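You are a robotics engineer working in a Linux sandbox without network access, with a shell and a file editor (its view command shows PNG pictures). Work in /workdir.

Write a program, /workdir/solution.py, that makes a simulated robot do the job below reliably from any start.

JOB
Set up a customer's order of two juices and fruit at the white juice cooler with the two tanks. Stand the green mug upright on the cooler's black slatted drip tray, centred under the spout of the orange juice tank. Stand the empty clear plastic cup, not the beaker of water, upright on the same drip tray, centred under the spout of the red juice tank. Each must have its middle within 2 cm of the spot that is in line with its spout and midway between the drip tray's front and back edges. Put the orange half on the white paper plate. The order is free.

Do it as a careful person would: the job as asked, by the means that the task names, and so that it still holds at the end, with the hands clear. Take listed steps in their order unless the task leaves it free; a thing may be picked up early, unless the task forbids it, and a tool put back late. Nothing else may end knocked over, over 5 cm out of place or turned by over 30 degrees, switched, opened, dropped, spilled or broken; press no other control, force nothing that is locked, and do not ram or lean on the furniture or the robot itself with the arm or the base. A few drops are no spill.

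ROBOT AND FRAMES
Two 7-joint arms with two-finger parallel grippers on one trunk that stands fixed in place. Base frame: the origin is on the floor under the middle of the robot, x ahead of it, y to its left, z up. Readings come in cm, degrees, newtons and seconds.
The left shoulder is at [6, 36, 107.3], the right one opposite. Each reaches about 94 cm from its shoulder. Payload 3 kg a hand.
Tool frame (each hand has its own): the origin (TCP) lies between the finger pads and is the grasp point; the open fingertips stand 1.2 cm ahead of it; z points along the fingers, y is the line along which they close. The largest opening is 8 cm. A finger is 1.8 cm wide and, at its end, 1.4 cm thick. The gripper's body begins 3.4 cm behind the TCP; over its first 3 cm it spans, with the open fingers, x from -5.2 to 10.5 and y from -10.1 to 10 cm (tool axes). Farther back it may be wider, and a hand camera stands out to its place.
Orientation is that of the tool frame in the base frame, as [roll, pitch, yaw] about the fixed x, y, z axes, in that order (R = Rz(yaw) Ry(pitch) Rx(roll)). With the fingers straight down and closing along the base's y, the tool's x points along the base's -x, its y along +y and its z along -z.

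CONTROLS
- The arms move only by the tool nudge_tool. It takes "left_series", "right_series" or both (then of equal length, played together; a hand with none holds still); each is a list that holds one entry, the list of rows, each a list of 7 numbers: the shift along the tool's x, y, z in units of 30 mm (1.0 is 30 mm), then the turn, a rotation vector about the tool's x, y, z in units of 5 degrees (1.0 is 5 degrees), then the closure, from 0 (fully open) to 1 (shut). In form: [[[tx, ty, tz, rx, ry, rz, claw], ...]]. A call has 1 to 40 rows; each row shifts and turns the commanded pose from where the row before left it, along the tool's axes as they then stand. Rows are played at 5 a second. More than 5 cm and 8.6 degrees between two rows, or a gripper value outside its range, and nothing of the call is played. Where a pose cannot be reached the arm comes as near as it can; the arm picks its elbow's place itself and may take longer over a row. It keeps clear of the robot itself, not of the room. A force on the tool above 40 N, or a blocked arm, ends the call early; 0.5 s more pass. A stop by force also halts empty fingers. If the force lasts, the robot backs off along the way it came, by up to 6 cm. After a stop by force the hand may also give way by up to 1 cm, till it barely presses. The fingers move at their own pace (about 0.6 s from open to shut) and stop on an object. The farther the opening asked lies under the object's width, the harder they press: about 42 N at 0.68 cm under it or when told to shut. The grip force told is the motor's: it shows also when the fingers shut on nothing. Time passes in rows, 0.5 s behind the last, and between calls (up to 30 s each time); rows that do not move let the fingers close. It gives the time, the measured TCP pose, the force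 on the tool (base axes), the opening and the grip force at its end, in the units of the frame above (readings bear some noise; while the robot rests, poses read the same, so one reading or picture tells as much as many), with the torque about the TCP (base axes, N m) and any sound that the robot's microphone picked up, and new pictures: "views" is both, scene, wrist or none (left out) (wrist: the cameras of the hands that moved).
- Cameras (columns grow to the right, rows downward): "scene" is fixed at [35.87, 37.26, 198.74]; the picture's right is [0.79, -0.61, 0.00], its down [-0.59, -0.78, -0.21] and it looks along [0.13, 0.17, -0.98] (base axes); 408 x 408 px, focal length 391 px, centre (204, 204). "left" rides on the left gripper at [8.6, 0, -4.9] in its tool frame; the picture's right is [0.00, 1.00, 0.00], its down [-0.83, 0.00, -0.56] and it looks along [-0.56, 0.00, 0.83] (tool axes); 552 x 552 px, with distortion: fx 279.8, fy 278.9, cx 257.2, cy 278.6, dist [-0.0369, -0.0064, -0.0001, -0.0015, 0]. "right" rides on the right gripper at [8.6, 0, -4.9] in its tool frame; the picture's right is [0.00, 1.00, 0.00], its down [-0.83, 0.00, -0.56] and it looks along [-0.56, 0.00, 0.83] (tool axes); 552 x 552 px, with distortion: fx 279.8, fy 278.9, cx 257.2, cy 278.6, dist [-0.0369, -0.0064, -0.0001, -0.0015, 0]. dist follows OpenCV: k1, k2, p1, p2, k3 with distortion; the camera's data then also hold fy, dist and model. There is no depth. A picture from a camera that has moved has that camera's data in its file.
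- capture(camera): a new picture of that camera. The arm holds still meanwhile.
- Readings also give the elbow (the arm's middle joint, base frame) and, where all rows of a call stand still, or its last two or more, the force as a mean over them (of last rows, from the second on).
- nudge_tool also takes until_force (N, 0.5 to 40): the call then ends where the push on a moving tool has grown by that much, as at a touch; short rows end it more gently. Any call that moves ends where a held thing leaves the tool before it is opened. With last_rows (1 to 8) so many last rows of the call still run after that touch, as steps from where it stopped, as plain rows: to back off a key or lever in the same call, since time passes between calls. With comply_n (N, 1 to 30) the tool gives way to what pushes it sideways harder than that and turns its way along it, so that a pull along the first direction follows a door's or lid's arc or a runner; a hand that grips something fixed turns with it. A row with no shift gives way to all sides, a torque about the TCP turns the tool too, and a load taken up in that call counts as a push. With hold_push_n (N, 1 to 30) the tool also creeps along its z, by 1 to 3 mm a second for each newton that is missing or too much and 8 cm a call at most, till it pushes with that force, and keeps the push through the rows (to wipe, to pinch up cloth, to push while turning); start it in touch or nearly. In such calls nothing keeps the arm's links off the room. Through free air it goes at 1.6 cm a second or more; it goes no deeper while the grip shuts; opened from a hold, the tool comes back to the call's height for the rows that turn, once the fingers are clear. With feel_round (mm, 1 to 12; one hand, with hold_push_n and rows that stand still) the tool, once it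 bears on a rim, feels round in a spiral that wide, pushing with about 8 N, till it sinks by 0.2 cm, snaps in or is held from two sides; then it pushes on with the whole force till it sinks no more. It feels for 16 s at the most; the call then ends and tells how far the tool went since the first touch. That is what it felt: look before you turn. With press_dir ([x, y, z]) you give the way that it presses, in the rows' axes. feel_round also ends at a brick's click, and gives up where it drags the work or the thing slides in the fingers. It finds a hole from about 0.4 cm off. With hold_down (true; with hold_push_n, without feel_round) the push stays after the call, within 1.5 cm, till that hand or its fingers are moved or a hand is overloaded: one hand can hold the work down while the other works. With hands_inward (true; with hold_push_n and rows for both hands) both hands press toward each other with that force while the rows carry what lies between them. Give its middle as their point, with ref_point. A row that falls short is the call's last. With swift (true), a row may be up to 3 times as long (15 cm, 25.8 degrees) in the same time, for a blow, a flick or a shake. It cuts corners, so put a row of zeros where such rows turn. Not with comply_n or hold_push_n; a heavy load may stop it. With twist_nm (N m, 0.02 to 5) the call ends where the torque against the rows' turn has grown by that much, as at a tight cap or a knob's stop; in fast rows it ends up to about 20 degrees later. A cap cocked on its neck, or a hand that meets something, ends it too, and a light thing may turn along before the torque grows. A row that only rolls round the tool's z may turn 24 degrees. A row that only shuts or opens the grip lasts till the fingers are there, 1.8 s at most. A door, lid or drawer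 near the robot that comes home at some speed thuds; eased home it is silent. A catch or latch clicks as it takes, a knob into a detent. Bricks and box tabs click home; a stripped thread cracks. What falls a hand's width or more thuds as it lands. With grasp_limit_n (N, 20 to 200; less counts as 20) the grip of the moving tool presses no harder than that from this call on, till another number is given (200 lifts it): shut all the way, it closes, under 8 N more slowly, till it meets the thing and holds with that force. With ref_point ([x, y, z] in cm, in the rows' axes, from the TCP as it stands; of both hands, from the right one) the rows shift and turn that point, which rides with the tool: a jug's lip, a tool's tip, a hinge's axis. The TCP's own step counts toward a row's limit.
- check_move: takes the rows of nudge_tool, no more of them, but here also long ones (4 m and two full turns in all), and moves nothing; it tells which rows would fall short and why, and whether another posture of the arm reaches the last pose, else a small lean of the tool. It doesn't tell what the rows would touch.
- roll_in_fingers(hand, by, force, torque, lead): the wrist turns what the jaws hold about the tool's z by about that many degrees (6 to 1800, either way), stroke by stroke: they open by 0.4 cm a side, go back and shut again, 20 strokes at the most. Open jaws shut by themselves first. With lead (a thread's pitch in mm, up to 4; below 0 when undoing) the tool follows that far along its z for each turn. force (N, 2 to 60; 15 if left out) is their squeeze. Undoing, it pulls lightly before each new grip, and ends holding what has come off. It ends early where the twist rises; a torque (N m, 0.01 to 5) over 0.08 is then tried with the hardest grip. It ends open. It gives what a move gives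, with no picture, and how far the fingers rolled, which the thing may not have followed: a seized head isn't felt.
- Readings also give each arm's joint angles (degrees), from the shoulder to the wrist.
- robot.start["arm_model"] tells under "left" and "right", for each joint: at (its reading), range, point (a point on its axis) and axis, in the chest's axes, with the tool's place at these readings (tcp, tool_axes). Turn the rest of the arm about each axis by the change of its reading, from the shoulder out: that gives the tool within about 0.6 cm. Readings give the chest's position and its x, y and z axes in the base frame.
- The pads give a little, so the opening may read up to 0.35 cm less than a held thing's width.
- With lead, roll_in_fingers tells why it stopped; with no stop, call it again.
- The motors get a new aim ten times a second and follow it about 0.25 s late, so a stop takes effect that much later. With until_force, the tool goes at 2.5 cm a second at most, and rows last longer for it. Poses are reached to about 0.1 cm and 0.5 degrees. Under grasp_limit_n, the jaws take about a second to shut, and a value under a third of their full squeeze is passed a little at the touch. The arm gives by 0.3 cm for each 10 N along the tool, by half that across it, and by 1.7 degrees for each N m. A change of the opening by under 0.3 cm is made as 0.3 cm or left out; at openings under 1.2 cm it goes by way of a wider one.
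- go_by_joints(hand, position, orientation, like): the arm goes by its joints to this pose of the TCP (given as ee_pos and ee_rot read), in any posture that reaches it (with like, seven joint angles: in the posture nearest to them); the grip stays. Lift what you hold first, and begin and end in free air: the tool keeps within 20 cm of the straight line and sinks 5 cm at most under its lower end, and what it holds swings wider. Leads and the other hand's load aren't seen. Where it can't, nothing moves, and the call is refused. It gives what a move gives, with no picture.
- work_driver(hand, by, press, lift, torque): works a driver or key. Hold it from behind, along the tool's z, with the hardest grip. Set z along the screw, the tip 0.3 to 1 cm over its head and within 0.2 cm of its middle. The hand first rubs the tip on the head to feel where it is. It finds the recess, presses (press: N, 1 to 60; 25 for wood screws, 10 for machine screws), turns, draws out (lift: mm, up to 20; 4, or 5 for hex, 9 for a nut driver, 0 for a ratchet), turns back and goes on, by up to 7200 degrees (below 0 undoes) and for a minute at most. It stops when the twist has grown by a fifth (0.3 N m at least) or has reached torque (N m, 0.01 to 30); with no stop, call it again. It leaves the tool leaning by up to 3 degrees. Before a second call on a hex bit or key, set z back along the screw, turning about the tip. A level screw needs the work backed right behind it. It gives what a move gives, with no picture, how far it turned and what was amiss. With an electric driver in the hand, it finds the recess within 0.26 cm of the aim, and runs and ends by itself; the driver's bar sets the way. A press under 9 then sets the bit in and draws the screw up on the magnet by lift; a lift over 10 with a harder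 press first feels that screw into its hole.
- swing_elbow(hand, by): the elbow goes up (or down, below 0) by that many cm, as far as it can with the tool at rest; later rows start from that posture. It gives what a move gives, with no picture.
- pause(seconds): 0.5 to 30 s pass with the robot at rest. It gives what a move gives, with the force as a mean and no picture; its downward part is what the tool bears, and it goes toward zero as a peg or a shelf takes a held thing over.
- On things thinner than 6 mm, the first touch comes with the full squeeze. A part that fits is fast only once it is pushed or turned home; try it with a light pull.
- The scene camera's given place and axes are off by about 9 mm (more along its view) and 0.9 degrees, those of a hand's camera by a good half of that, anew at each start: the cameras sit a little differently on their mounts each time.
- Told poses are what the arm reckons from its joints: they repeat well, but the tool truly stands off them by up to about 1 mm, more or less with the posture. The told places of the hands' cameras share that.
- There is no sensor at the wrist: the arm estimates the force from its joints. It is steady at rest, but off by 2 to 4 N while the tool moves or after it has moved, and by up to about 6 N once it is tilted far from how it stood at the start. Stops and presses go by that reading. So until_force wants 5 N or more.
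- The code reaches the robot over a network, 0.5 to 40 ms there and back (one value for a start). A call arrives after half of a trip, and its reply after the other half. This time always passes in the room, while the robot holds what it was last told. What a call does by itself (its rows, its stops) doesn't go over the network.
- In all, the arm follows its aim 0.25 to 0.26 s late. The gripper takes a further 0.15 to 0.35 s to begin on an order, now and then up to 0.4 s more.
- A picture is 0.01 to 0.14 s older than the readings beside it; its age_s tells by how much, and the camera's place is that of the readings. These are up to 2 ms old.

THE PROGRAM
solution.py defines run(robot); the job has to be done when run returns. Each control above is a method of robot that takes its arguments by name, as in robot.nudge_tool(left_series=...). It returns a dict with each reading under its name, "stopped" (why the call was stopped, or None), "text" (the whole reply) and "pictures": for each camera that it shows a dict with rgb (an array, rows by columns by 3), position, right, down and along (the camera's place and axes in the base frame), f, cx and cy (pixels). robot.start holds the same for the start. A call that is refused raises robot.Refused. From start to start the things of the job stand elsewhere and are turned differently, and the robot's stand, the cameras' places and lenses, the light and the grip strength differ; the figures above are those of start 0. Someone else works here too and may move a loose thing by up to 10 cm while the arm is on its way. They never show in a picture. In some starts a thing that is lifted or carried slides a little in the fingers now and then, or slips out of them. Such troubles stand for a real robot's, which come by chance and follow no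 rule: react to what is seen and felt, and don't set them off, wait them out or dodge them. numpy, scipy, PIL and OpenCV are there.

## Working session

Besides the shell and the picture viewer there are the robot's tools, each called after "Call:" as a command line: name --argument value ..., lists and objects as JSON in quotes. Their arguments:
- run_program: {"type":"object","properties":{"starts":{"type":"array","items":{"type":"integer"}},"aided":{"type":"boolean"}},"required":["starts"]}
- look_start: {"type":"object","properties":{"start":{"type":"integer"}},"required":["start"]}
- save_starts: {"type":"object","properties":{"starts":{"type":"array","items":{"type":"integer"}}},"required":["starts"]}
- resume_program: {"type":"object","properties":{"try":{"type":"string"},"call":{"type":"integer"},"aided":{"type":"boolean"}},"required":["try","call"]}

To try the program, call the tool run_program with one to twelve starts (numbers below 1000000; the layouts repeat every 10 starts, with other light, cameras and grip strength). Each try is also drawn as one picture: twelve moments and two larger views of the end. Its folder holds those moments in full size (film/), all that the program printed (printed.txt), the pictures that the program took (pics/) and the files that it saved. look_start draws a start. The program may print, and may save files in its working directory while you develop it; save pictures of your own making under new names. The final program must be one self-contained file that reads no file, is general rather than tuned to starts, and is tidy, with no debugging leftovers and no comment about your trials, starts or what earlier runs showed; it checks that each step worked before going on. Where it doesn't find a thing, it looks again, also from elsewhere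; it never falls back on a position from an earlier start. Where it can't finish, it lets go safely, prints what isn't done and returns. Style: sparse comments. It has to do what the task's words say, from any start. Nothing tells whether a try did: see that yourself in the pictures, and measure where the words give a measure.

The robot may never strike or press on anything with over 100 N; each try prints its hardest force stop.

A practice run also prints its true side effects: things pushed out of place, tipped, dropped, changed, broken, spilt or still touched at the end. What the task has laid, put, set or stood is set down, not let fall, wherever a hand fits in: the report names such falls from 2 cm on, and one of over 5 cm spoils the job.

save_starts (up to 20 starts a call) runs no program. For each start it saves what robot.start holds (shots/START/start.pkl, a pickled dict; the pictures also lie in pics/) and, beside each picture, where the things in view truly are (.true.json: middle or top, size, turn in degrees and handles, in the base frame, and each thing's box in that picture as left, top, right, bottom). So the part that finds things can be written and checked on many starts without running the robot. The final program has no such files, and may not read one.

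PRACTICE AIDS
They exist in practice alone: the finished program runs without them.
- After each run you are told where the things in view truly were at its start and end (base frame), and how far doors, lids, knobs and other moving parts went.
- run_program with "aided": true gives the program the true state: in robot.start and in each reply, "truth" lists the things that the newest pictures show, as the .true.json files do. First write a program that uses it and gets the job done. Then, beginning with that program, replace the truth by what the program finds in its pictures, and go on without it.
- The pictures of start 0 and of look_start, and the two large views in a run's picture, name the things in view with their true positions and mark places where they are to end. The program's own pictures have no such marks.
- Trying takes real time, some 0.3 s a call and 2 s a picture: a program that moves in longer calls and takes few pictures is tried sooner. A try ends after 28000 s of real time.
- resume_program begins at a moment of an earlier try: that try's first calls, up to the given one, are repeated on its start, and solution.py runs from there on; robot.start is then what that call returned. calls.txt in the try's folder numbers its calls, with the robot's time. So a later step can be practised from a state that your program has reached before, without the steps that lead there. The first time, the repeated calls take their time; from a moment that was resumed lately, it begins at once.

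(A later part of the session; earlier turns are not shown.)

```bash
cd /workdir; cat src/d_job.py
```

```text
# ---------------------------------------------------------------- choosing grips

Style = namedtuple("Style", "tilt cost side camera_on_top short", defaults=(0, False, 0.0))
WALL_STYLES = [Style(tilt, cost, side) for tilt, cost in ((30, 0), (22, 0.4), (38, 0.8), (46, 2.5)) for side in (1, -1)]
DOME_STYLES = [Style(0, 0.0), Style(18, 0.3)]
DOME_STYLES += [Style(tilt, cost, camera_on_top=True) for tilt, cost in ((25, 0.6), (38, 0.9), (46, 1.3))]
DOME_STYLES += [Style(46, cost, camera_on_top=True, short=short) for short, cost in ((0.7, 3.5), (1.3, 6), (1.9, 9))]
PINCH_DEPTH = 1.6
PINCH_RADIUS = {"cup": 3.3, "mug": 3.5}
APPROACH_OPENING = {"cup": 3.6, "mug": 3.6, "orange": MAX_OPENING}
HELD_WIDTH = {"cup": (0.12, 1.6), "mug": (0.12, 1.6), "orange": (4.5, 7.5)}
GRIP_FORCE = {"cup": 20, "mug": 200, "orange": 20}
JUST_ABOVE = 4.5 * UP
LIFTS = (2.4, 3.4, 6.0)


def ground_at(points, margin=0.0):
    return np.where((np.abs(points[..., :2]) < TRAY_HALF + margin).all(axis=-1), TRAY_Z, COUNTER_Z)


def grip_pose(thing, heading, style):
    """Vessels are pinched by their wall, the orange is taken across its base, at full stretch short of its middle."""
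    if thing.name == "orange":
        tilt = np.radians(style.tilt)
        return Pose(thing.foot + (0.2 + 1.2 * np.cos(tilt) + 0.9 * np.sin(tilt)) * UP - style.short * toward(heading),
                    attitude(heading, style.tilt, camera_on_top=style.camera_on_top))
    wall = style.side * PINCH_RADIUS[thing.name] * toward(heading + 90.0)
    return Pose(thing.foot + wall + (thing.kind.height - PINCH_DEPTH) * UP,
                attitude(heading, style.tilt, -style.side * CUP_TAPER * (thing.name == "cup")))


def detours(start, end):
    """Lines from start to end with heights to carry at; short, low ones that stay over the counter come first."""
    def cost(choice):
        line, lift = choice
        overhang = np.maximum(COUNTER_EDGE + 3 - line[:, 0], 0).sum()
        return np.linalg.norm(np.diff(line, axis=0), axis=1).sum() + 10 * overhang + 6 * lift

    middle, sideways = (start + end) / 2, toward(np.arange(0.0, 360, 90))[:, :2]
    lanes = end[0] - np.array([0, 3, 6, 10.5, 14.5])
    lines = []
    for lead in [[start], *([start, start + 4 * way] for way in sideways)]:
        bends = [[], *([middle + far * way] for far in (5, 10) for way in sideways)]
        bends += [[(lane, y), (lane, end[1])] for lane in lanes for y in (lead[-1][1], middle[1])]
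        lines += [np.array([*lead, *bend, end]) for bend in bends]
    return sorted(itertools.product(lines, LIFTS), key=cost)


class Plan(namedtuple("Plan", "arm thing spot style heading last_heading")):
    @property
    def landed(self):
        """The thing at its spot. The mug's axis and the middle of its outline straddle the spot."""
        if self.thing.handle is None:
            return Thing(self.thing.name, self.spot)
        mug = Thing("mug", self.spot, self.thing.handle + self.last_heading - self.heading)
        return mug._replace(foot=self.spot - (mug.middle - mug.foot) / 2)

    @property
    def lowered(self):
        """The held thing as it would stand straight under the hand."""
        foot = self.arm.pose.out(self.pick.into(self.thing.foot))
        foot[2] = ground_at(foot)
        return self.thing._replace(foot=foot)

    @property
    def grip(self):
        return self.thing.name, self.arm, self.style.side, self.style.camera_on_top, self.heading

    @property
    def pick(self):
        return grip_pose(self.thing, self.heading, self.style)

    @property
    def place(self):
        return grip_pose(self.landed, self.last_heading, self.style)

    @property
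    def hover(self):
        pick = self.pick
        if self.thing.name == "orange":
            return pick.moved(3 * UP - 10 * pick.R[:, 2])
        if self.thing.foot[2] > TRAY_Z - 1:
            return pick.moved(7.5 * UP - 6 * toward(self.heading))
        return pick.moved(11 * UP - 2 * toward(self.heading))

    @property
    def descent(self):
        return [self.pick.moved(JUST_ABOVE), self.pick]

    @property
    def leaving(self):
        return [self.place, self.place.moved(JUST_ABOVE), self.place.moved(JUST_ABOVE + (-8, 0, 2))]

    @property
    def opening(self):
        return APPROACH_OPENING[self.thing.name]

    def carry_along(self, line, lift):
        """The hand's poses for a load that follows the line `lift` over what lies under it; None if it isn't clear."""
        room, name, foot = self.arm.job.room, self.thing.name, self.thing.foot
        marks = np.r_[0, np.cumsum(np.linalg.norm(np.diff(line, axis=0), axis=1))] + 1e-6 * np.arange(len(line))
        gone = np.linspace(0, marks[-1], 2 + int(marks[-1] / 1.5))
        turn = (self.last_heading - self.heading) / marks[-1]
        xs, ys = (np.interp(gone, marks, column) for column in line.T)
        frames = [Pose(np.array([x, y, 0]), about_z(turn * far)) for x, y, far in zip(xs, ys, gone)]
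        load = placed(frames, self.thing.points() - foot)
        ground = (ground_at(load, 2.0) - load[..., 2]).max(axis=1)
        ground[[0, -1]] = np.maximum(ground[[0, -1]], (foot[2], self.spot[2]))
        heights = (ground - 2 * np.abs(gone - gone[:, None])).max(axis=1) + lift

        def enough(gaps):
            return (gaps > np.minimum(1.0, np.minimum(gaps[0] + gone / 4, gaps[-1] + gone[::-1] / 4) - 0.15)).all()

        sag = 0.0 if name == "orange" else 1.2
        if not enough(room.distance(load + (heights - sag)[:, None, None] * UP, [name]).min(axis=1)):
            return None
        way = [frame.at(z=z).then(self.pick.moved(-foot)) for frame, z in zip(frames, heights)]
        gaps = room.hand_gaps(way, HELD_WIDTH[name][1] - 0.8, [name])
        return way if gaps.min() > 0.3 and enough(gaps) and min(map(self.arm.ease, way)) > 0 else None

    def carry(self):
        choices = detours(self.thing.foot[:2], self.landed.foot[:2])
        return next(filter(None, itertools.starmap(self.carry_along, choices)), None)

    def aloft(self, pose):
        """Whether the load is well above anything that it could stand on, with the hand at this pose."""
        foot = pose.out(self.pick.into(self.thing.foot))
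        return foot[2] > ground_at(foot, -2.5) + 3.7


def scored_plans(arm, thing, spot):
    """Grips that can take the thing and set it down at the spot, as (cost, plan)."""
    room, skip = arm.job.room, [thing.name]
    headings = np.arange(-90.0, 91, 7.5 if thing.name == "orange" or room.slack else 15)
    for style in DOME_STYLES if thing.name == "orange" else WALL_STYLES:
        at_spot = {}
        for heading in headings:
            plan = Plan(arm, thing, spot, style, heading, heading)
            if thing.handle is not None and angle_between(thing.handle, heading + 90 * style.side) < 60:
                continue
            ease = min(arm.ease(plan.pick), arm.ease(plan.hover))
            gap = ease > 0 and room.hand_gaps([plan.hover, *plan.descent], plan.opening, skip).min()
            if gap < 0.3:
                continue
            for last_heading in headings[np.abs(headings - heading) <= 60]:
                plan = plan._replace(last_heading=last_heading)
                if last_heading not in at_spot:
                    gaps = room.hand_gaps([plan.place, plan.place.moved(JUST_ABOVE)], plan.opening, skip + ["plate"])
                    at_spot[last_heading] = arm.ease(plan.place), gaps.min()
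                last_ease, last_gap = at_spot[last_heading]
                if last_ease > 0 and last_gap > 0.5:
                    last_gap = min(last_gap, room.distance(plan.landed.points() + 3 * UP, skip + ["plate"]).min())
                if last_ease > 0 and last_gap > 0.5:
                    roomy = 2 * np.log(min(gap, 4.0) * min(last_gap, 2.0))
                    easy = np.log((min(ease, 8) + 0.3) * (min(last_ease, 8) + 0.3))
                    yield style.cost + 0.006 * (abs(last_heading - heading) + abs(last_heading)) - roomy - easy, plan


def viewpoint(target, heading, tilt, distance):
    """A pose from which the hand's camera has the target clear of the fingers."""
    axes, slant = attitude(heading, tilt), np.radians(tilt + 23)
    camera = target + distance * (np.cos(slant) * UP - np.sin(slant) * toward(heading))
    return Pose(camera - axes @ CAMERA_AT, axes)


# ---------------------------------------------------------------- the job

ORDER = {"cup": "red", "mug": "orange", "orange": None}
SURVEYS = ([(6, 34, -15), (28, 50, 20), (14, 68, 0), (28, 62, -30)],
           [(4, 34, -50), (4, 44, 30), (0, 0, 0), (38, 58, 0), (8, 88, 15)])
TOLERANCE = {"cup": 1.2, "mug": 1.55, "orange": 4.0}


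class Job:
    def __init__(self, robot):
        self.robot = robot
        self.state = robot.start
        self.site = Pose(np.zeros(3), np.eye(3))
        self.room = Room()
        self.things = self.room.things
        self.grips = []
        self.arms = [Arm(self, hand) for hand in HANDS]

    def look(self, target, heading, tilts, distance):
        """Takes a hand's camera to about this view of the target; None if neither gets there."""
        options = []
        for arm, turn, tilt, scale in itertools.product(self.arms, (0, -15, 15, -30, 30, -45, 45), tilts, (1, 0.85)):
            pose = viewpoint(np.array(target, float), heading + turn, tilt, distance * scale)
            ease = arm.ease(pose)
            if ease > 1 and self.room.hand_gaps([pose], arm.reading("width"))[0] > 3:
                cost = abs(turn) / 15 + tilts.index(tilt) + 5 * (1 - scale) + 1.5 * arm.parked - 0.3 * min(ease, 10)
                options.append((cost, arm, pose))
        for _, arm, pose in sorted(options, key=lambda option: option[0])[:24]:
            arm.other.park()
            way = arm.route(pose)
            if way:
                arm.go(way, within=3.0)
                return arm.view()
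        return None

    def shift_frame(self, frame, views):
        self.site = self.site.then(frame)
        for view in views:
            view.camera = frame.relative(view.camera)

    def find_cooler(self):
        """Takes up the cooler's frame, and gives the hand cameras' views that it took on the way."""
        pictures = self.robot.start["pictures"]
        for turn in (35.0, -70.0, None):
            views = [arm.view(pictures.get(arm.hand)) for arm in self.arms]
            scene = pictures.get("scene") or self.robot.capture(camera="scene")["pictures"]["scene"]
            rough = find_tray([View(scene, self.site), *views])
            if rough or turn is None:
                break
            pictures = {}
            for arm in self.arms:
                arm.move([Pose(arm.pose.p + (-7, 0, 3), about_z(turn) @ arm.pose.R)], step=4.0)
        if rough:
            self.shift_frame(rough, views)
            for heading, distance in ((0, 38), (15, 46), (-15, 46)):
                front = self.look((2, 0, 96), heading, (30, 20, 40), distance)
                found = front and fit_cooler(front)
                if found:
                    frame, self.room.spouts = found
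                    self.shift_frame(frame, [*views, front])
                    return [*views, front]
        raise Trouble("the juice cooler was not found")

    def survey(self, earlier=()):
        """Looks over the counter for the things that are not known, and for what else stands there."""
        views = []
        for stations in SURVEYS:
            views += filter(None, [self.look((x, y, COUNTER_Z), turn, (0, 15, 30), 45) for x, y, turn in stations])
            grids = [COUNTER_GRID] if earlier and stations is SURVEYS[0] else [COUNTER_GRID, TRAY_GRID]
            for name in ("plate", "orange", "mug", "cup"):
                found = name not in self.things and search([*earlier, *views], name, self.room.others(name), grids)
                if found:
                    self.things[name] = found
            if all(name in self.things for name in ("plate", *ORDER)):
                break
        if earlier:
            self.room.note_glasses(views)
        for view in views:
            self.room.carve(view)

    def update(self, name, view, reach=12.0):
        """Notes where the view shows the thing, and tells by how much that differs; None if it doesn't show."""
        known = self.things[name]
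        seen = view and pinpoint(view, known, reach, self.room.others(name))
        if not seen:
            return None
        self.things[name] = seen
        return np.linalg.norm(seen.foot - known.foot)

    def look_for(self, name):
        """Finds a thing anew: near where it should be, or else anywhere."""
        for heading, distance in ((0, 28), (25, 40), (-25, 40)) if name in self.things else ():
            foot = self.things[name].foot
            view = self.look(foot + 3 * UP, heading, (30, 20, 40) if foot[2] > TRAY_Z - 1 else (10, 25, 0), distance)
            if self.update(name, view) is not None and not self.things[name].guessed:
                return
        self.things.pop(name, None)
        self.survey()

    def spot_for(self, name):
        if name == "orange":
            return self.things["plate"].foot + PLATE_FLOOR * UP
        return np.array([0.0, self.room.spouts[ORDER[name]], TRAY_Z])

    def knows(self, name):
        return name in self.things and (name != "orange" or "plate" in self.things)

    def miss(self, name):
        """How far the thing stands from its spot."""
        if not self.knows(name):
            return np.inf
        thing, spot = self.things[name], self.spot_for(name)
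        return max(np.linalg.norm(point - spot) for point in (thing.foot, thing.middle))

    def served(self, name):
        return self.miss(name) < TOLERANCE[name]

    def choose(self, name, afresh=True):
        """The best plan that an arm can follow from where it is, and the way to its hover pose."""
        order = itertools.count()
        queue = [(cost + self.grips.count(plan.grip), next(order), plan, None, None)
                 for arm in self.arms for cost, plan in scored_plans(arm, self.things[name], self.spot_for(name))]
        heapq.heapify(queue)
        tried = []
        while queue:
            cost, _, plan, way, rest = heapq.heappop(queue)
            arm = plan.arm
            if way:
                arm.other.park()
                if arm.can_follow(way + rest):
                    return plan, way
            elif tried.count(plan.grip) < 3 and len(tried) < 60:
                tried.append(plan.grip)
                carry = plan.carry()
                for way in arm.clear_ways(plan.hover, plan.opening) if carry else ():
                    rest = [*plan.descent, *carry[:-1:1 + len(carry) // 16], carry[-1], *plan.leaving]
                    gap = min(arm.room_along(way + rest), 4.0)
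                    if gap > 0.8:
                        heapq.heappush(queue, (cost + 3 * np.log(4 / gap), next(order), plan, way, rest))
                    if gap == 4.0:
                        break
        if all(arm.parked for arm in self.arms) or not afresh:
            raise Blocked(f"there is no clear way to move the {name}")
        for arm in self.arms:
            arm.park()
        return self.choose(name, afresh=False)

    def approach(self, name):
        """Brings a hand just above the thing, and gives a plan that fits where it is now; None if it needn't move."""
        doubted = False
        for _ in range(6):
            plan, way = self.choose(name)
            arm = plan.arm
            arm.set_opening(plan.opening)
            arm.go(way)
            moved = self.update(name, arm.view())
            if moved is None:
                raise Trouble(f"the {name} is not where it was")
            if self.things[name].guessed:
                raise Trouble("the mug's handle does not show")
            if self.served(name):
                return None
            plan = plan._replace(thing=self.things[name])
            if moved > 1.0 or not plan.carry():
                doubted = False
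                continue
            self.grips.append(plan.grip)
            arm.go(plan.descent[:1], step=1.0, until_force=9)
            seen = pinpoint(arm.view(), plan.thing, 2.0, ())
            if doubted or seen and np.linalg.norm(seen.foot - plan.thing.foot) < 1.3:
                return plan
            doubted = True
            arm.go([plan.hover])
        raise Trouble(f"the {name} does not stay put")

    def holds(self, plan):
        low, high = HELD_WIDTH[plan.thing.name]
        return low < plan.arm.reading("width") < high

    def pick_up(self, plan):
        arm, name = plan.arm, plan.thing.name
        stopped = arm.move([plan.pick], step=0.5, until_force=8)
        if stopped and not arm.arrived(plan.pick, 0.5):
            self.let_go(plan)
            raise Trouble(f"the fingers met something on the way down to the {name}")
        arm.set_opening(0.0, grasp_limit_n=GRIP_FORCE[name])
        if not self.holds(plan):
            self.let_go(plan)
            raise Trouble(f"the grip missed the {name}")

    def let_go(self, plan):
        plan.arm.set_opening(plan.opening)
        plan.arm.move([plan.arm.pose.moved(JUST_ABOVE)], step=1.0)

    def carry(self, plan, way):
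        """Follows the way with the load, and feels its way wherever that is close over the counter or the tray."""
        arm, name = plan.arm, plan.thing.name
        stopped = arm.move(way[:1], 1.0)
        for aloft, poses in itertools.groupby(way[1:], plan.aloft):
            stopped = stopped or arm.travel(list(poses), 2.0, **({} if aloft else {"until_force": 10}))
        if not self.holds(plan) or "left the tool" in (stopped or ""):
            self.things[name] = plan.lowered
            arm.move([arm.pose.moved(2 * UP)], step=1.0)
            self.let_go(plan)
            raise Trouble(f"the {name} slipped out of the fingers")
        if stopped or not arm.arrived(way[-1], 1.0):
            self.take_back(plan, way)
            raise Trouble(f"the {name} could not be carried through ({stopped or 'out of reach'})")

    def take_back(self, plan, way):
        """Takes the load back along the way it came and sets it down."""
        arm = plan.arm
        passed = np.argmin([np.linalg.norm(pose.p - arm.pose.p) for pose in way])
        arm.travel(way[max(passed - 1, 0)::-1], 1.5)
        thing = self.things[plan.thing.name] = plan.lowered
        self.lower(arm, arm.pose.at(z=plan.pick.p[2] - plan.thing.foot[2] + thing.foot[2]))
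        self.let_go(plan)

    def follow_plate(self, plan, way):
        """With the orange over its spot: goes after the plate if that has been moved meanwhile."""
        for _ in range(3):
            view = plan.arm.view()
            view.free *= view.beside(plan.arm.pose.out(plan.pick.into(plan.thing.points())), 4)
            if (self.update("plate", view) or 0.0) < 2.0:
                break
            onward = plan._replace(thing=plan.landed, spot=self.spot_for("orange"), heading=plan.last_heading)
            further = onward.carry()
            if not further or plan.arm.room_along([*further, onward.place]) < 0.8:
                break
            plan, way = onward, further
            self.carry(plan, way)
        return plan, way

    @staticmethod
    def lower(arm, pose):
        """Lowers the load until it bears on something, and tells how far above the pose that is."""
        for _ in range(4):
            before = arm.pose.p[2]
            stopped = arm.move([pose.moved(-0.7 * UP)], step=0.25, until_force=5)
            if not stopped or arm.pose.p[2] < pose.p[2] + 0.4 or before - arm.pose.p[2] < 0.3:
                break
        return arm.pose.p[2] - pose.p[2]

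    def transfer(self, name):
        plan = self.approach(name)
        if not plan:
            return
        way = plan.carry()
        self.pick_up(plan)
        self.carry(plan, way)
        if name == "orange":
            plan, way = self.follow_plate(plan, way)
        plan.arm.make_room([plan.place])
        if self.lower(plan.arm, plan.place) > 2.0:
            self.take_back(plan, way)
            raise Trouble(f"the {name} met something above its spot")
        self.let_go(plan)
        self.things[name] = plan.landed
        if self.update(name, plan.arm.view(), 5.0) is None:
            raise Trouble(f"the {name} does not show where it was put")

    def serve(self, name):
        if any(thing.guessed for thing in self.things.values()):
            self.look_for("mug")
        for _ in range(4):
            if not self.knows(name) or self.served(name):
                return
            try:
                self.transfer(name)
            except Blocked as trouble:
                print(f"Putting off the {name}: {trouble}.")
                self.look_for(name)
                self.room.slack = min(self.room.slack + 0.5, 1.5)
                return
            except Trouble as trouble:
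                print(f"Looking again: {trouble}.")
                self.look_for(name)

    def confirm(self, names, tilts):
        """Checks in one view that these things still are where they were seen last."""
        feet = [self.things[name].foot for name in names if name in self.things]
        view = feet and self.look(np.mean(feet, axis=0) + 3 * UP, 0, tilts, 32)
        for name in names:
            seen = view and name in self.things and pinpoint(view, self.things[name], 3.0, ())
            if not seen or seen.guessed or np.linalg.norm(seen.foot - self.things[name].foot) > 1.0:
                self.look_for(name)

    def work(self):
        self.survey(self.find_cooler())
        for _ in range(5):
            try:
                for name in ORDER:
                    self.serve(name)
                self.confirm(("plate", "orange"), (10, 25, 0))
                self.confirm(("mug", "cup"), (30, 20, 40))
            except Trouble as trouble:
                print(f"Starting over: {trouble}.")
                continue
            if all(map(self.served, ORDER)):
                break

    def finish(self):
        for arm in self.arms if self.room.spouts else ():
            try:
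                arm.park()
            except Trouble as trouble:
                print(f"Could not draw back: {trouble}.")
        for name, juice in ORDER.items():
            place = f"under the {juice} juice's spout" if juice else "on the plate"
            done = self.miss(name) < max(TOLERANCE[name], 2.0)
            print(f"Done: the {name} is {place}." if done else f"Not done: the {name} is not {place}.")


def run(robot):
    job = Job(robot)
    try:
        job.work()
    except Trouble as trouble:
        print(f"Giving up: {trouble}.")
    job.finish()
```

```bash
cd /workdir; cat src/a_head.py src/c_room.py
```

```text
"""Stands the mug and the clear cup under the juice cooler's spouts and puts the orange half on the plate.

Lengths are in cm, angles in degrees. Planning is done in the cooler's frame: the origin lies on the
floor under the middle of the drip tray, x points into the counter, y along it to the left, z up.
"""
import contextlib
import functools
import heapq
import itertools
from collections import namedtuple

import cv2
import numpy as np
from scipy import ndimage, optimize
from scipy.spatial.transform import Rotation

HANDS = ("left", "right")
UP = np.array([0.0, 0.0, 1.0])

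COUNTER_Z = 80.0
COUNTER_EDGE = -7.5
TRAY_Z = 84.2
TRAY_HALF = np.array([5.3, 18.9])
SLAT_PITCH = 1.1
PADDLE_X, PADDLE_Z = 4.0, 99.9
SPOUT_SPREAD = 10.0
PLATE_FLOOR = 0.45
COOLER_BOXES = (
    ((-5.5, -19.3, 0.0), (6.0, 19.3, TRAY_Z)),
    ((5.7, -20.2, 0.0), (42.0, 20.2, 108.5)),
    ((0.2, -20.2, 108.0), (38.0, 20.2, 144.0)),
)
UNSURVEYED_BOXES = (
    ((0.2, -300.0, 0.0), (300.0, -20.2, 300.0)),
    ((10.0, 116.0, 0.0), (300.0, 300.0, 300.0)),
    ((63.0, -300.0, 0.0), (300.0, 300.0, 300.0)),
)
SPOUT_BOXES = (
    ((3.5, -1.3, 99.7), (6.0, 1.3, 108.0)),
    ((1.3, -1.3, 104.5), (4.0, 1.3, 108.0)),
)

Kind = namedtuple("Kind", "radius height ring")
KINDS = {
    "cup": Kind(3.75, 9.6, 3.63),
    "mug": Kind(3.9, 9.5, 3.9),
    "orange": Kind(3.4, 3.4, 3.4),
    "plate": Kind(8.9, 1.8, 8.85),
    "beaker": Kind(4.0, 12.0, 3.9),
}
WATER_LEVEL = 8.9
HANDLE_REACH = 7.7
HANDLE_LOOP = np.array([(5.3, 8.0), (6.6, 7.2), (7.15, 5.5), (6.6, 3.8), (5.3, 3.0)])
CUP_TAPER, CUP_BASE = 5.5, 2.83
MAX_OPENING = 8.0


class Trouble(Exception):
    """A step did not work; the job looks again and tries anew."""


class Blocked(Trouble):
    """A thing cannot be moved as things stand."""


def turned(spin):
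    return cv2.Rodrigues(np.asarray(spin, float))[0]


def about_z(angle):
    return turned(np.radians(angle) * UP)


def toward(angle):
    angle = np.radians(angle)
    return np.stack([np.cos(angle), np.sin(angle), np.zeros_like(angle)], axis=-1)


def bearing(vector):
    return np.degrees(np.arctan2(vector[1], vector[0]))


def angle_between(a, b):
    return abs((a - b + 180) % 360 - 180)


def lattice(*axes):
    return np.stack(np.meshgrid(*axes, indexing="ij"), axis=-1).astype(float)


def attitude(heading, tilt, lean=0.0, camera_on_top=False):
    """Tool axes for fingers that point `tilt` off straight down, towards `heading`."""
    axes = Rotation.from_euler("yxz", [180 - tilt, lean, heading], degrees=True).as_matrix()
    return axes @ about_z(180) if camera_on_top else axes


class Pose(namedtuple("Pose", "p R")):
    def moved(self, shift):
        return Pose(self.p + shift, self.R)

    def at(self, x=None, y=None, z=None):
        return Pose(np.array([old if new is None else new for old, new in zip(self.p, (x, y, z))]), self.R)

    def out(self, points):
        return points @ self.R.T + self.p

    def into(self, points):
        return (points - self.p) @ self.R

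    def turn_to(self, other):
        return Rotation.from_matrix(self.R.T @ other.R).as_rotvec()

    def relative(self, other):
        return Pose(self.into(other.p), self.R.T @ other.R)

    def then(self, other):
        return Pose(self.out(other.p), self.R @ other.R)

    def steps_to(self, other, step, turn):
        spin = self.turn_to(other)
        count = max(np.linalg.norm(other.p - self.p) / step, np.degrees(np.linalg.norm(spin)) / turn)
        count = max(1, int(np.ceil(count)))
        return [Pose(self.p + (other.p - self.p) * part, self.R @ turned(spin * part))
                for part in np.arange(1, count + 1) / count]

    def along(self, way, step, turn):
        return [pose for a, b in zip([self, *way], way) for pose in a.steps_to(b, step, turn)]


class Thing(namedtuple("Thing", "name foot handle guessed", defaults=(None, False))):
    """`foot` is the middle of the underside, `handle` the bearing of the mug's handle, which may be `guessed`."""

    @property
    def kind(self):
        return KINDS[self.name]

    @property
    def middle(self):
        """The foot of the middle of its outline, handle and all."""
        if self.handle is None:
            return self.foot
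        return self.foot + (HANDLE_REACH - self.kind.radius) / 2 * toward(self.handle)

    def pillars(self):
        """Upright cylinders (foot, radius, height) that enclose it."""
        body = [(self.foot, self.kind.radius, self.kind.height)]
        if self.handle is None:
            return body
        return body + [(self.foot + reach * toward(self.handle) + 2 * UP, 1.0, 7.0) for reach in (5, HANDLE_REACH - 1)]

    def points(self):
        ring = toward(np.arange(0, 360, 30.0))
        return np.vstack([foot + radius * ring + z * UP
                          for foot, radius, height in self.pillars() for z in (0, height / 2, height)])


# ---------------------------------------------------------------- the robot's shape

def box_points(low, high, step=2.0):
    return lattice(*[np.linspace(a, b, 2 + int((b - a) / step)) for a, b in zip(low, high)]).reshape(-1, 3)


HAND_POINTS = np.vstack([
    box_points((-2.0, -9.2, -10.0), (2.0, 9.2, -3.5), 2.6),
    lattice((-1.0, 1.0), (-10.1, 10.1), (-10.0, -7.8, -5.6, -3.5)).reshape(-1, 3),
    box_points((-5.2, -1.7, -8.3), (-3.0, 1.7, -4.3)),
    [(x, y, z) for x, z in ((5.0, -7.8), (7.5, -6.3), (9.2, -4.6), (10.6, -6.6), (9.0, -8.2)) for y in (-1.6, 1.6)],
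])
WRIST_BALLS = np.array([*((0, 0, z, 4.7) for z in (-13, -17, -21, -25)), (0, -7, -14, 2.5), (0, 7, -14, 2.5)])
HAND_BALLS = np.array([(0, 0, -2, 5.0), (0, -7, -6.5, 4.5), (0, 7, -6.5, 4.5), (7.5, 0, -6.5, 4.0), (0, 0, -12, 6.0)])
# The forearm as balls: how far inward along the sixth joint's axis, how far back from the wrist, and the radius.
FOREARM_BALLS = np.array([(0, 0, 6), (7.5, 0, 6), (7.5, 9, 4), (4, 17, 5.5), (0, 24, 6), (0, 31, 6.5), (0, 38, 9)])
WRIST_BACK, WRIST_OFFSET, ARM_SPAN = 20.7, 8.8, (18.0, 71.9)
SHOULDER_RADIUS = 7.0
EASY_POSTURE = np.array([-45.0, -10, 0, 120, 0, 70, -30])
CAMERA_AT = np.array([8.6, 0.0, -4.9])


def finger_parts(opening):
    """Corner points of both fingers' tips and shanks in the tool frame."""
    tip = lattice((-0.9, 0.9), opening / 2 + np.array([0.0, 1.45]), (-0.6, 1.2)).reshape(-1, 3)
    knuckle = lattice((-1.2, 1.2), opening / 2 + np.array([0.9, 2.7]), (-3.4, -2.0)).reshape(-1, 3)
    shank = np.vstack([tip[(tip[:, 2] < 0) & (tip[:, 1] > opening / 2)], knuckle])
    return [part * (1, side, 1) for side in (-1, 1) for part in (tip, shank)]


# ---------------------------------------------------------------- what is in the way

def outside_by(beyond):
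    return np.linalg.norm(np.maximum(beyond, 0), axis=-1) + np.minimum(beyond.max(axis=-1), 0)


def from_things(points, things):
    least = np.full(points.shape[:-1], np.inf)
    for foot, radius, height in (pillar for thing in things for pillar in thing.pillars()):
        away = points - foot
        beyond = np.stack([np.hypot(away[..., 0], away[..., 1]) - radius, away[..., 2] - height], axis=-1)
        least = np.minimum(least, outside_by(beyond))
    return least


class Room:
    """Distances to the cooler, to the known things and to whatever else stands on the counter."""

    CELL, BORDER = 1.5, 9
    VOXELS = lattice(np.arange(COUNTER_EDGE + 3, 63, CELL), np.arange(24, 116, CELL),
                     np.arange(COUNTER_Z + 0.5, 106, CELL))

    def __init__(self):
        self.spouts = {}
        self.things = {}
        self.glasses = []
        self.slack = 0.0
        self.empty, self.filled, self.hidden = np.zeros((3, *self.VOXELS.shape[:-1]), bool)
        self.gather_clutter()

    def others(self, *names):
        return [thing for name, thing in self.things.items() if name not in names]

    def carve(self, view):
        """Space is empty where the bare counter shows through it; known things hide what lies behind them."""
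        plain = view.free.copy()
        for thing in self.things.values():
            plain *= view.beside(thing.points(), 5) if view.sees(thing.points()).any() else 1
        plain *= view.beside(box_points((*COOLER_BOXES[1][0][:2], COUNTER_Z), COOLER_BOXES[1][1], 10), 5)
        at = view.pixels(self.VOXELS)
        bare, shown = sample(bare_counter(view), at) > 0.5, sample(plain, at) > 0.5
        self.empty |= bare & shown
        self.filled |= shown
        self.hidden |= view.sees(self.VOXELS) & ~shown
        for thing in self.things.values():
            self.empty |= np.linalg.norm((self.VOXELS - thing.foot)[..., :2], axis=-1) < thing.kind.radius + 1.5
        self.gather_clutter()

    def note_glasses(self, views):
        """The counter shows through clear vessels, so whatever looks like one is noted apart."""
        self.glasses = []
        for _ in range(6):
            glass = search(views, "beaker", [*self.things.values(), *self.glasses], [COUNTER_GRID[15:, 12:]])
            if not glass:
                break
            self.glasses.append(glass)

    def gather_clutter(self):
        unseen = ~self.hidden & (self.VOXELS[..., 2] < 102)
        standing = np.logical_and.accumulate(~self.empty & (self.filled | unseen), axis=2)
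        standing = np.pad(standing, ((self.BORDER, self.BORDER), (self.BORDER, self.BORDER), (0, self.BORDER)))
        inside, outside = ndimage.distance_transform_edt(standing), ndimage.distance_transform_edt(~standing)
        self.clutter = self.CELL * np.where(standing, 0.5 - inside, outside - 0.5)

    def boxes(self):
        spouts = [np.add(box, (0, y, 0)) for y in self.spouts.values() for box in SPOUT_BOXES]
        return [*COOLER_BOXES, *UNSURVEYED_BOXES, *spouts]

    def distance(self, points, skip=()):
        cells = (points - self.VOXELS[0, 0, 0]) / self.CELL + (self.BORDER, self.BORDER, 0)
        least = ndimage.map_coordinates(self.clutter, np.moveaxis(cells, -1, 0), order=1, mode="nearest")
        least = np.minimum(least, from_things(points, self.glasses)) + self.slack
        for low, high in self.boxes():
            least = np.minimum(least, outside_by(np.maximum(low - points, points - high)))
        return np.minimum(least, from_things(points, self.others(*skip)))

    def gaps(self, points, skip=()):
        """Distances as above, or to the counter itself."""
        counter = np.hypot(np.maximum(COUNTER_EDGE - points[..., 0], 0), np.maximum(points[..., 2] - COUNTER_Z, 0))
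        return np.minimum(self.distance(points, skip), counter)

    def ball_gaps(self, balls):
        return (self.gaps(balls[..., :3]) - balls[..., 3]).min(axis=-1)

    def hand_gaps(self, poses, opening, skip=()):
        """The gap that the hand keeps at each pose."""
        return np.hstack([self.distance(placed(poses, np.vstack(finger_parts(opening))), skip),
                          self.gaps(placed(poses, HAND_POINTS), skip),
                          self.gaps(placed(poses, WRIST_BALLS[:, :3]), skip) - WRIST_BALLS[:, 3]]).min(axis=1)


def placed(poses, points):
    return np.array([pose.out(points) for pose in poses])


def after_getaway(gaps):
    """The least of these gaps; getting away from a tight start doesn't count."""
    return gaps[np.argmax(np.append(np.diff(gaps) < -0.05, True)):].min()


# ---------------------------------------------------------------- moving

RESTS = ((32, 68, 118, 20), (15, 78, 118, 45), (38, 52, 120, 0), (0, 80, 122, 70))


class Arm:
    def __init__(self, job, hand):
        self.job, self.hand = job, hand
        self.side = 1 if hand == "left" else -1
        self.model = {key: np.array(value) for key, value in job.robot.start["arm_model"][hand].items()}
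        self.chest = Pose(np.array(job.state["chest position"]), np.array(job.state["chest axes"]).T)
        self.claw = 0.0
        self.parked = False
        self.dice = np.random.default_rng(0)
        self.fix, self.fix_fit = Pose(np.zeros(3), np.eye(3)), 0.5

    def reading(self, name):
        return self.job.state[f"{self.hand}_{name}"]

    @property
    def other(self):
        return self.job.arms[1 - HANDS.index(self.hand)]

    @property
    def joints(self):
        return np.array(self.reading("joint angles"))

    @property
    def pose(self):
        axes = Rotation.from_euler("xyz", self.reading("ee_rot"), degrees=True).as_matrix()
        return self.job.site.relative(Pose(np.array(self.reading("ee_pos")), axes))

    @property
    def shoulder(self):
        return self.job.site.into(self.chest.out(self.model["point"][0]))

    def view(self, picture=None):
        view = View(picture or self.job.robot.capture(camera=self.hand)["pictures"][self.hand], self.job.site)
        opening = self.reading("width")
        if opening > MAX_OPENING - 0.3:
            fix, fit = camera_fix(view, self.pose, opening)
            if fit > self.fix_fit:
                self.fix, self.fix_fit = fix, fit
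        view.camera = view.camera.then(self.fix)
        view.mask_hand(self.pose, opening)
        return view

    def ease(self, pose):
        """How far the arm is from being fully folded or fully stretched."""
        inward = self.shoulder - (pose.p - WRIST_BACK * pose.R[:, 2])
        along = inward @ pose.R[:, 2]
        span = np.hypot(along, np.sqrt(max(inward @ inward - along ** 2, 0)) - WRIST_OFFSET)
        return min(span - ARM_SPAN[0], ARM_SPAN[1] - span)

    def chain(self, joints):
        """The joints' points and axes and the tool's pose at these joint angles."""
        link, points, axes = self.job.site.relative(self.chest), [], []
        for point, axis, angle in zip(self.model["point"], self.model["axis"], np.radians(joints - self.model["at"])):
            points.append(link.out(point))
            axes.append(link.R @ axis)
            turn = turned(axis * angle)
            link = link.then(Pose(point - turn @ point, turn))
        return np.array(points), np.array(axes), link.then(Pose(self.model["tcp"], self.model["tool_axes"].T))

    def leverage(self, joints):
        """The tool's pose, and how each joint shifts (in m) and turns it."""
        points, axes, tool = self.chain(joints)
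        return tool, np.vstack([np.cross(axes, tool.p - points).T / 100, axes.T])

    def solve(self, joints, goal, rounds=8):
        """The joint angles for the goal that lie nearest to these, or None."""
        low, high = self.model["range"].T
        for _ in range(rounds):
            tool, effect = self.leverage(joints)
            miss = np.r_[(goal.p - tool.p) / 100, tool.R @ tool.turn_to(goal)]
            if np.linalg.norm(miss) < 0.004:
                break
            for _ in range(2):
                step = np.degrees(effect.T @ np.linalg.solve(effect @ effect.T + 1e-4 * np.eye(6), miss))
                effect = effect * ((joints + step > low) & (joints + step < high))
            joints = np.clip(joints + np.clip(step, -20, 20), low, high)
        return joints if np.linalg.norm(miss) < 0.015 else None

    def postures(self, way, joints=None):
        """The joint angles along the way, as the arm moves them as little as it can, and whether it gets to the end."""
        found = [self.joints if joints is None else joints]
        for goal in self.pose.along(way, 2.5, 6):
            joints = self.solve(found[-1], goal)
            if joints is None:
                return found, False
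            found.append(joints)
        return found, True

    def swings(self):
        """Other postures for the present pose, each with how much higher its elbow lies."""
        def rise(joints):
            return self.chain(joints)[0][3, 2] - self.chain(self.joints)[0][3, 2]

        for way in (1, -1):
            joints = self.joints
            for _ in range(6):
                idle = 12 * np.linalg.svd(self.leverage(joints)[1])[2][-1]
                idle *= np.sign(way * (rise(joints + idle) - rise(joints - idle)))
                swung = self.solve(np.clip(joints + idle, *self.model["range"].T), self.pose)
                if swung is None or way * (rise(swung) - rise(joints)) < 0.2:
                    break
                joints = swung
                yield rise(joints), joints

    def balls(self, joints):
        """The forearm and then the hand as balls: x, y, z and radius."""
        points, axes, tool = self.chain(joints)
        back = axes[4] * np.sign(axes[4] @ (points[3] - points[5]))
        forearm = points[5] + FOREARM_BALLS[:, :2] @ (-self.side * axes[5], back)
        return np.c_[np.vstack([forearm, tool.out(HAND_BALLS[:, :3])]), np.r_[FOREARM_BALLS[:, 2], HAND_BALLS[:, 3]]]

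    def forearm_gap(self, postures):
        balls = np.array([self.balls(joints) for joints in postures])
        return after_getaway(self.job.room.ball_gaps(balls[:, :len(FOREARM_BALLS)]))

    def room_along(self, way, joints=None):
        """The least gap that the forearm keeps on a way that the arm can follow."""
        postures, whole = self.postures(way, joints)
        return self.forearm_gap(postures) if whole else -np.inf

    def gap_to_other(self, postures):
        own = np.array([self.balls(joints) for joints in postures])[:, :, None]
        other = self.other.balls(self.other.joints)
        gaps = np.linalg.norm(own[..., :3] - other[:, :3], axis=-1) - own[..., 3] - other[:, 3]
        return after_getaway(gaps.min(axis=(1, 2)))

    def rows(self, poses):
        return [[*map(float, a.into(b.p) / 3), *map(float, np.degrees(a.turn_to(b)) / 5), self.claw]
                for a, b in zip([self.pose, *poses], poses)]

    def can_follow(self, way):
        postures, whole = self.postures(way)
        if not whole or self.gap_to_other(postures) < 5:
            return False
        try:
            reply = self.job.robot.check_move(**{f"{self.hand}_series": [self.rows(way)]})
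        except self.job.robot.Refused:
            return False
        return "fall short" not in reply["text"]

    def play(self, rows, **options):
        self.parked = False
        for first in range(0, len(rows), 40):
            options[f"{self.hand}_series"] = [rows[first:first + 40]]
            try:
                self.job.state = self.job.robot.nudge_tool(**options)
            except self.job.robot.Refused as refusal:
                return str(refusal)
            if self.job.state["stopped"]:
                return self.job.state["stopped"]
        return None

    def move(self, way, step, **options):
        """Follows a short way and tells why it was stopped, if it was."""
        return self.play(self.rows(self.pose.along(way, step, 1.9 * step)), **options)

    def travel(self, way, step, **options):
        """Follows a long way. The arm picks its own posture, so the forearm's room is checked on the go."""
        poses = self.pose.along(way, step, 1.9 * step)
        while poses:
            self.make_room(poses)
            count = int(max(3 * self.forearm_gap(self.postures(poses)[0]), 5) / step)
            stretch, poses = poses[:count], poses[count:]
            if self.forearm_gap(self.postures(stretch)[0]) < 0.3:
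                return "no room for the forearm"
            stopped = self.play(self.rows(stretch), **options)
            if stopped:
                return stopped
        return None

    def make_room(self, way):
        """Swings the elbow if the forearm has little room on this way and that leaves it more."""
        present = self.room_along(way)
        if present > 3:
            return
        choices = [(min(self.room_along(way, joints), 6) - 0.03 * np.abs(joints - self.joints).max(), rise)
                   for rise, joints in self.swings()
                   if self.forearm_gap([joints]) > 2 and self.gap_to_other([joints]) > 5]
        room, rise = max(choices, default=(-np.inf, 0))
        if room > present + 0.5:
            with contextlib.suppress(self.job.robot.Refused):
                self.job.state = self.job.robot.swing_elbow(hand=self.hand, by=float(rise))

    def arrived(self, pose, within=0.6):
        now = self.pose
        return np.linalg.norm(now.p - pose.p) < within and np.degrees(np.linalg.norm(now.turn_to(pose))) < 5 * within

    def go(self, way, step=4.0, within=0.6, **options):
        stopped = self.travel(way, step, **options)
        if not stopped and not self.arrived(way[-1], within / 2) and self.arrived(way[-1], 4.0):
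            stopped = self.move(way[-1:], step / 2, **options)
        if stopped or not self.arrived(way[-1], within):
            raise Trouble(f"the {self.hand} hand did not get there ({stopped or 'out of reach'})")

    def set_opening(self, opening, **options):
        self.claw = 1 - opening / MAX_OPENING
        self.play([[0, 0, 0, 0, 0, 0, self.claw]] * 3, **options)

    def ways_to(self, goal):
        """Ways for the empty hand: direct, over the top, and round through the aisle."""
        start = self.pose
        high = max(start.p[2], goal.p[2])
        shapes = [[start, goal], [start, start.at(z=high), goal.at(z=high), goal]]
        for z, lane in itertools.product((high, max(high, 110) + 2), (None, -14.0, -22.0)):
            first, last = (pose.at(x=lane and min(lane, pose.p[0]), z=z) for pose in (start, goal))
            shapes += [[start, first, last, goal], [start, start.at(z=z), first, last, goal.at(z=z), goal]]
        for shape in shapes:
            half = len(shape) // 2
            before, after = shape[half - 1], shape[half]
            middle = Pose((before.p + after.p) / 2, before.R @ turned(before.turn_to(after) / 2))
            yield [*shape[1:half], middle, *shape[half:]]
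            if np.linalg.norm(before.turn_to(after)) > np.radians(100):
                yield [*shape[1:half], Pose(middle.p, middle.R @ about_z(180)), *shape[half:]]

    def clear_ways(self, goal, opening):
        """Those of the ways on which the hand keeps its distance."""
        start, room = self.pose, self.job.room
        needed = min(2.0, room.hand_gaps([start, goal], opening).min() - 0.3)
        clear = (way for way in self.ways_to(goal) if room.hand_gaps(start.along(way, 2.5, 10), opening).min() > needed)
        return itertools.islice(clear, 5)

    def route(self, goal):
        return next((way for way in self.clear_ways(goal, self.reading("width"))
                     if self.room_along(way) > 1.5 and self.can_follow(way)), None)

    def roomy(self, postures):
        """Whether the arm keeps well away from everything, with the hand above the counter and ahead of the trunk."""
        balls = np.array([self.balls(joints) for joints in postures])
        middles, radii = balls[:, len(FOREARM_BALLS):, :3], HAND_BALLS[:, 3]
        from_shoulder = middles - self.shoulder
        from_shoulder[..., 2] = np.maximum(from_shoulder[..., 2], 0)
        gaps = [np.linalg.norm(from_shoulder, axis=-1) - radii - SHOULDER_RADIUS,
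                middles[..., 2] - radii - COUNTER_Z, self.job.site.out(middles)[..., 0] + 15]
        gaps = [self.job.room.ball_gaps(balls), *(gap.min(axis=1) for gap in gaps)]
        return min(*map(after_getaway, gaps), self.gap_to_other(postures)) > 5

    def unwind(self, goal):
        """Goes by its joints to an easy posture at the goal, in a roundabout way where the straight one has no room."""
        easy = self.solve(EASY_POSTURE, goal, 40)
        if easy is None or self.arrived(goal, 3.0) and np.abs(easy - self.joints).max() < 25:
            return
        for spread in np.linspace(0, 80, 200):
            bend = np.clip((self.joints + easy) / 2 + self.dice.normal(0, spread, 7), *0.95 * self.model["range"].T)
            postures = np.vstack([np.linspace(self.joints, bend, 16), np.linspace(bend, easy, 16)[1:]])
            if self.roomy(postures):
                break
        else:
            return
        with contextlib.suppress(self.job.robot.Refused):
            for joints in [easy] if self.arrived(goal, 3.0) and not spread else postures[5::5]:
                pose = self.job.site.then(self.chain(joints)[2])
                self.job.state = self.job.robot.go_by_joints(
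                    hand=self.hand, position=pose.p.tolist(), like=joints.tolist(),
                    orientation=Rotation.from_matrix(pose.R).as_euler("xyz", degrees=True).tolist())
                if self.job.state["stopped"] or np.abs(self.joints - joints).max() > 15:
                    break

    def park(self):
        """Draws back to the robot's side."""
        rests = [self.job.site.relative(Pose(np.array([x, self.side * y, z]), attitude(self.side * heading, 0)))
                 for x, y, z, heading in RESTS]
        rests = [rest for rest in rests if self.job.room.hand_gaps([rest], MAX_OPENING)[0] > 8]
        for _ in range(4):
            if self.parked or not rests:
                return
            way = next(filter(None, map(self.route, rests)), None)
            if way:
                self.travel(way, 4.0)
            else:
                self.back_away()
            rest = way[-1] if way else rests[0]
            self.unwind(rest)
            self.parked = self.arrived(rest, 3.0)

    def back_away(self):
        """Takes the hand a little way out from whatever it is near."""
        goals = [self.pose.moved((x, y, z)) for x in (-9, -5, 0) for y in (0, -7, 7) for z in (3, 8)]
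        gaps = self.job.room.hand_gaps([*goals, self.pose], self.reading("width"))
        goals = [goal for gap, goal in zip(gaps, goals) if gaps[-1] < 8 and gap > gaps[-1] + 2]
        way = next(filter(None, map(self.route, goals)), None)
        if way:
            self.travel(way, 4.0)
```

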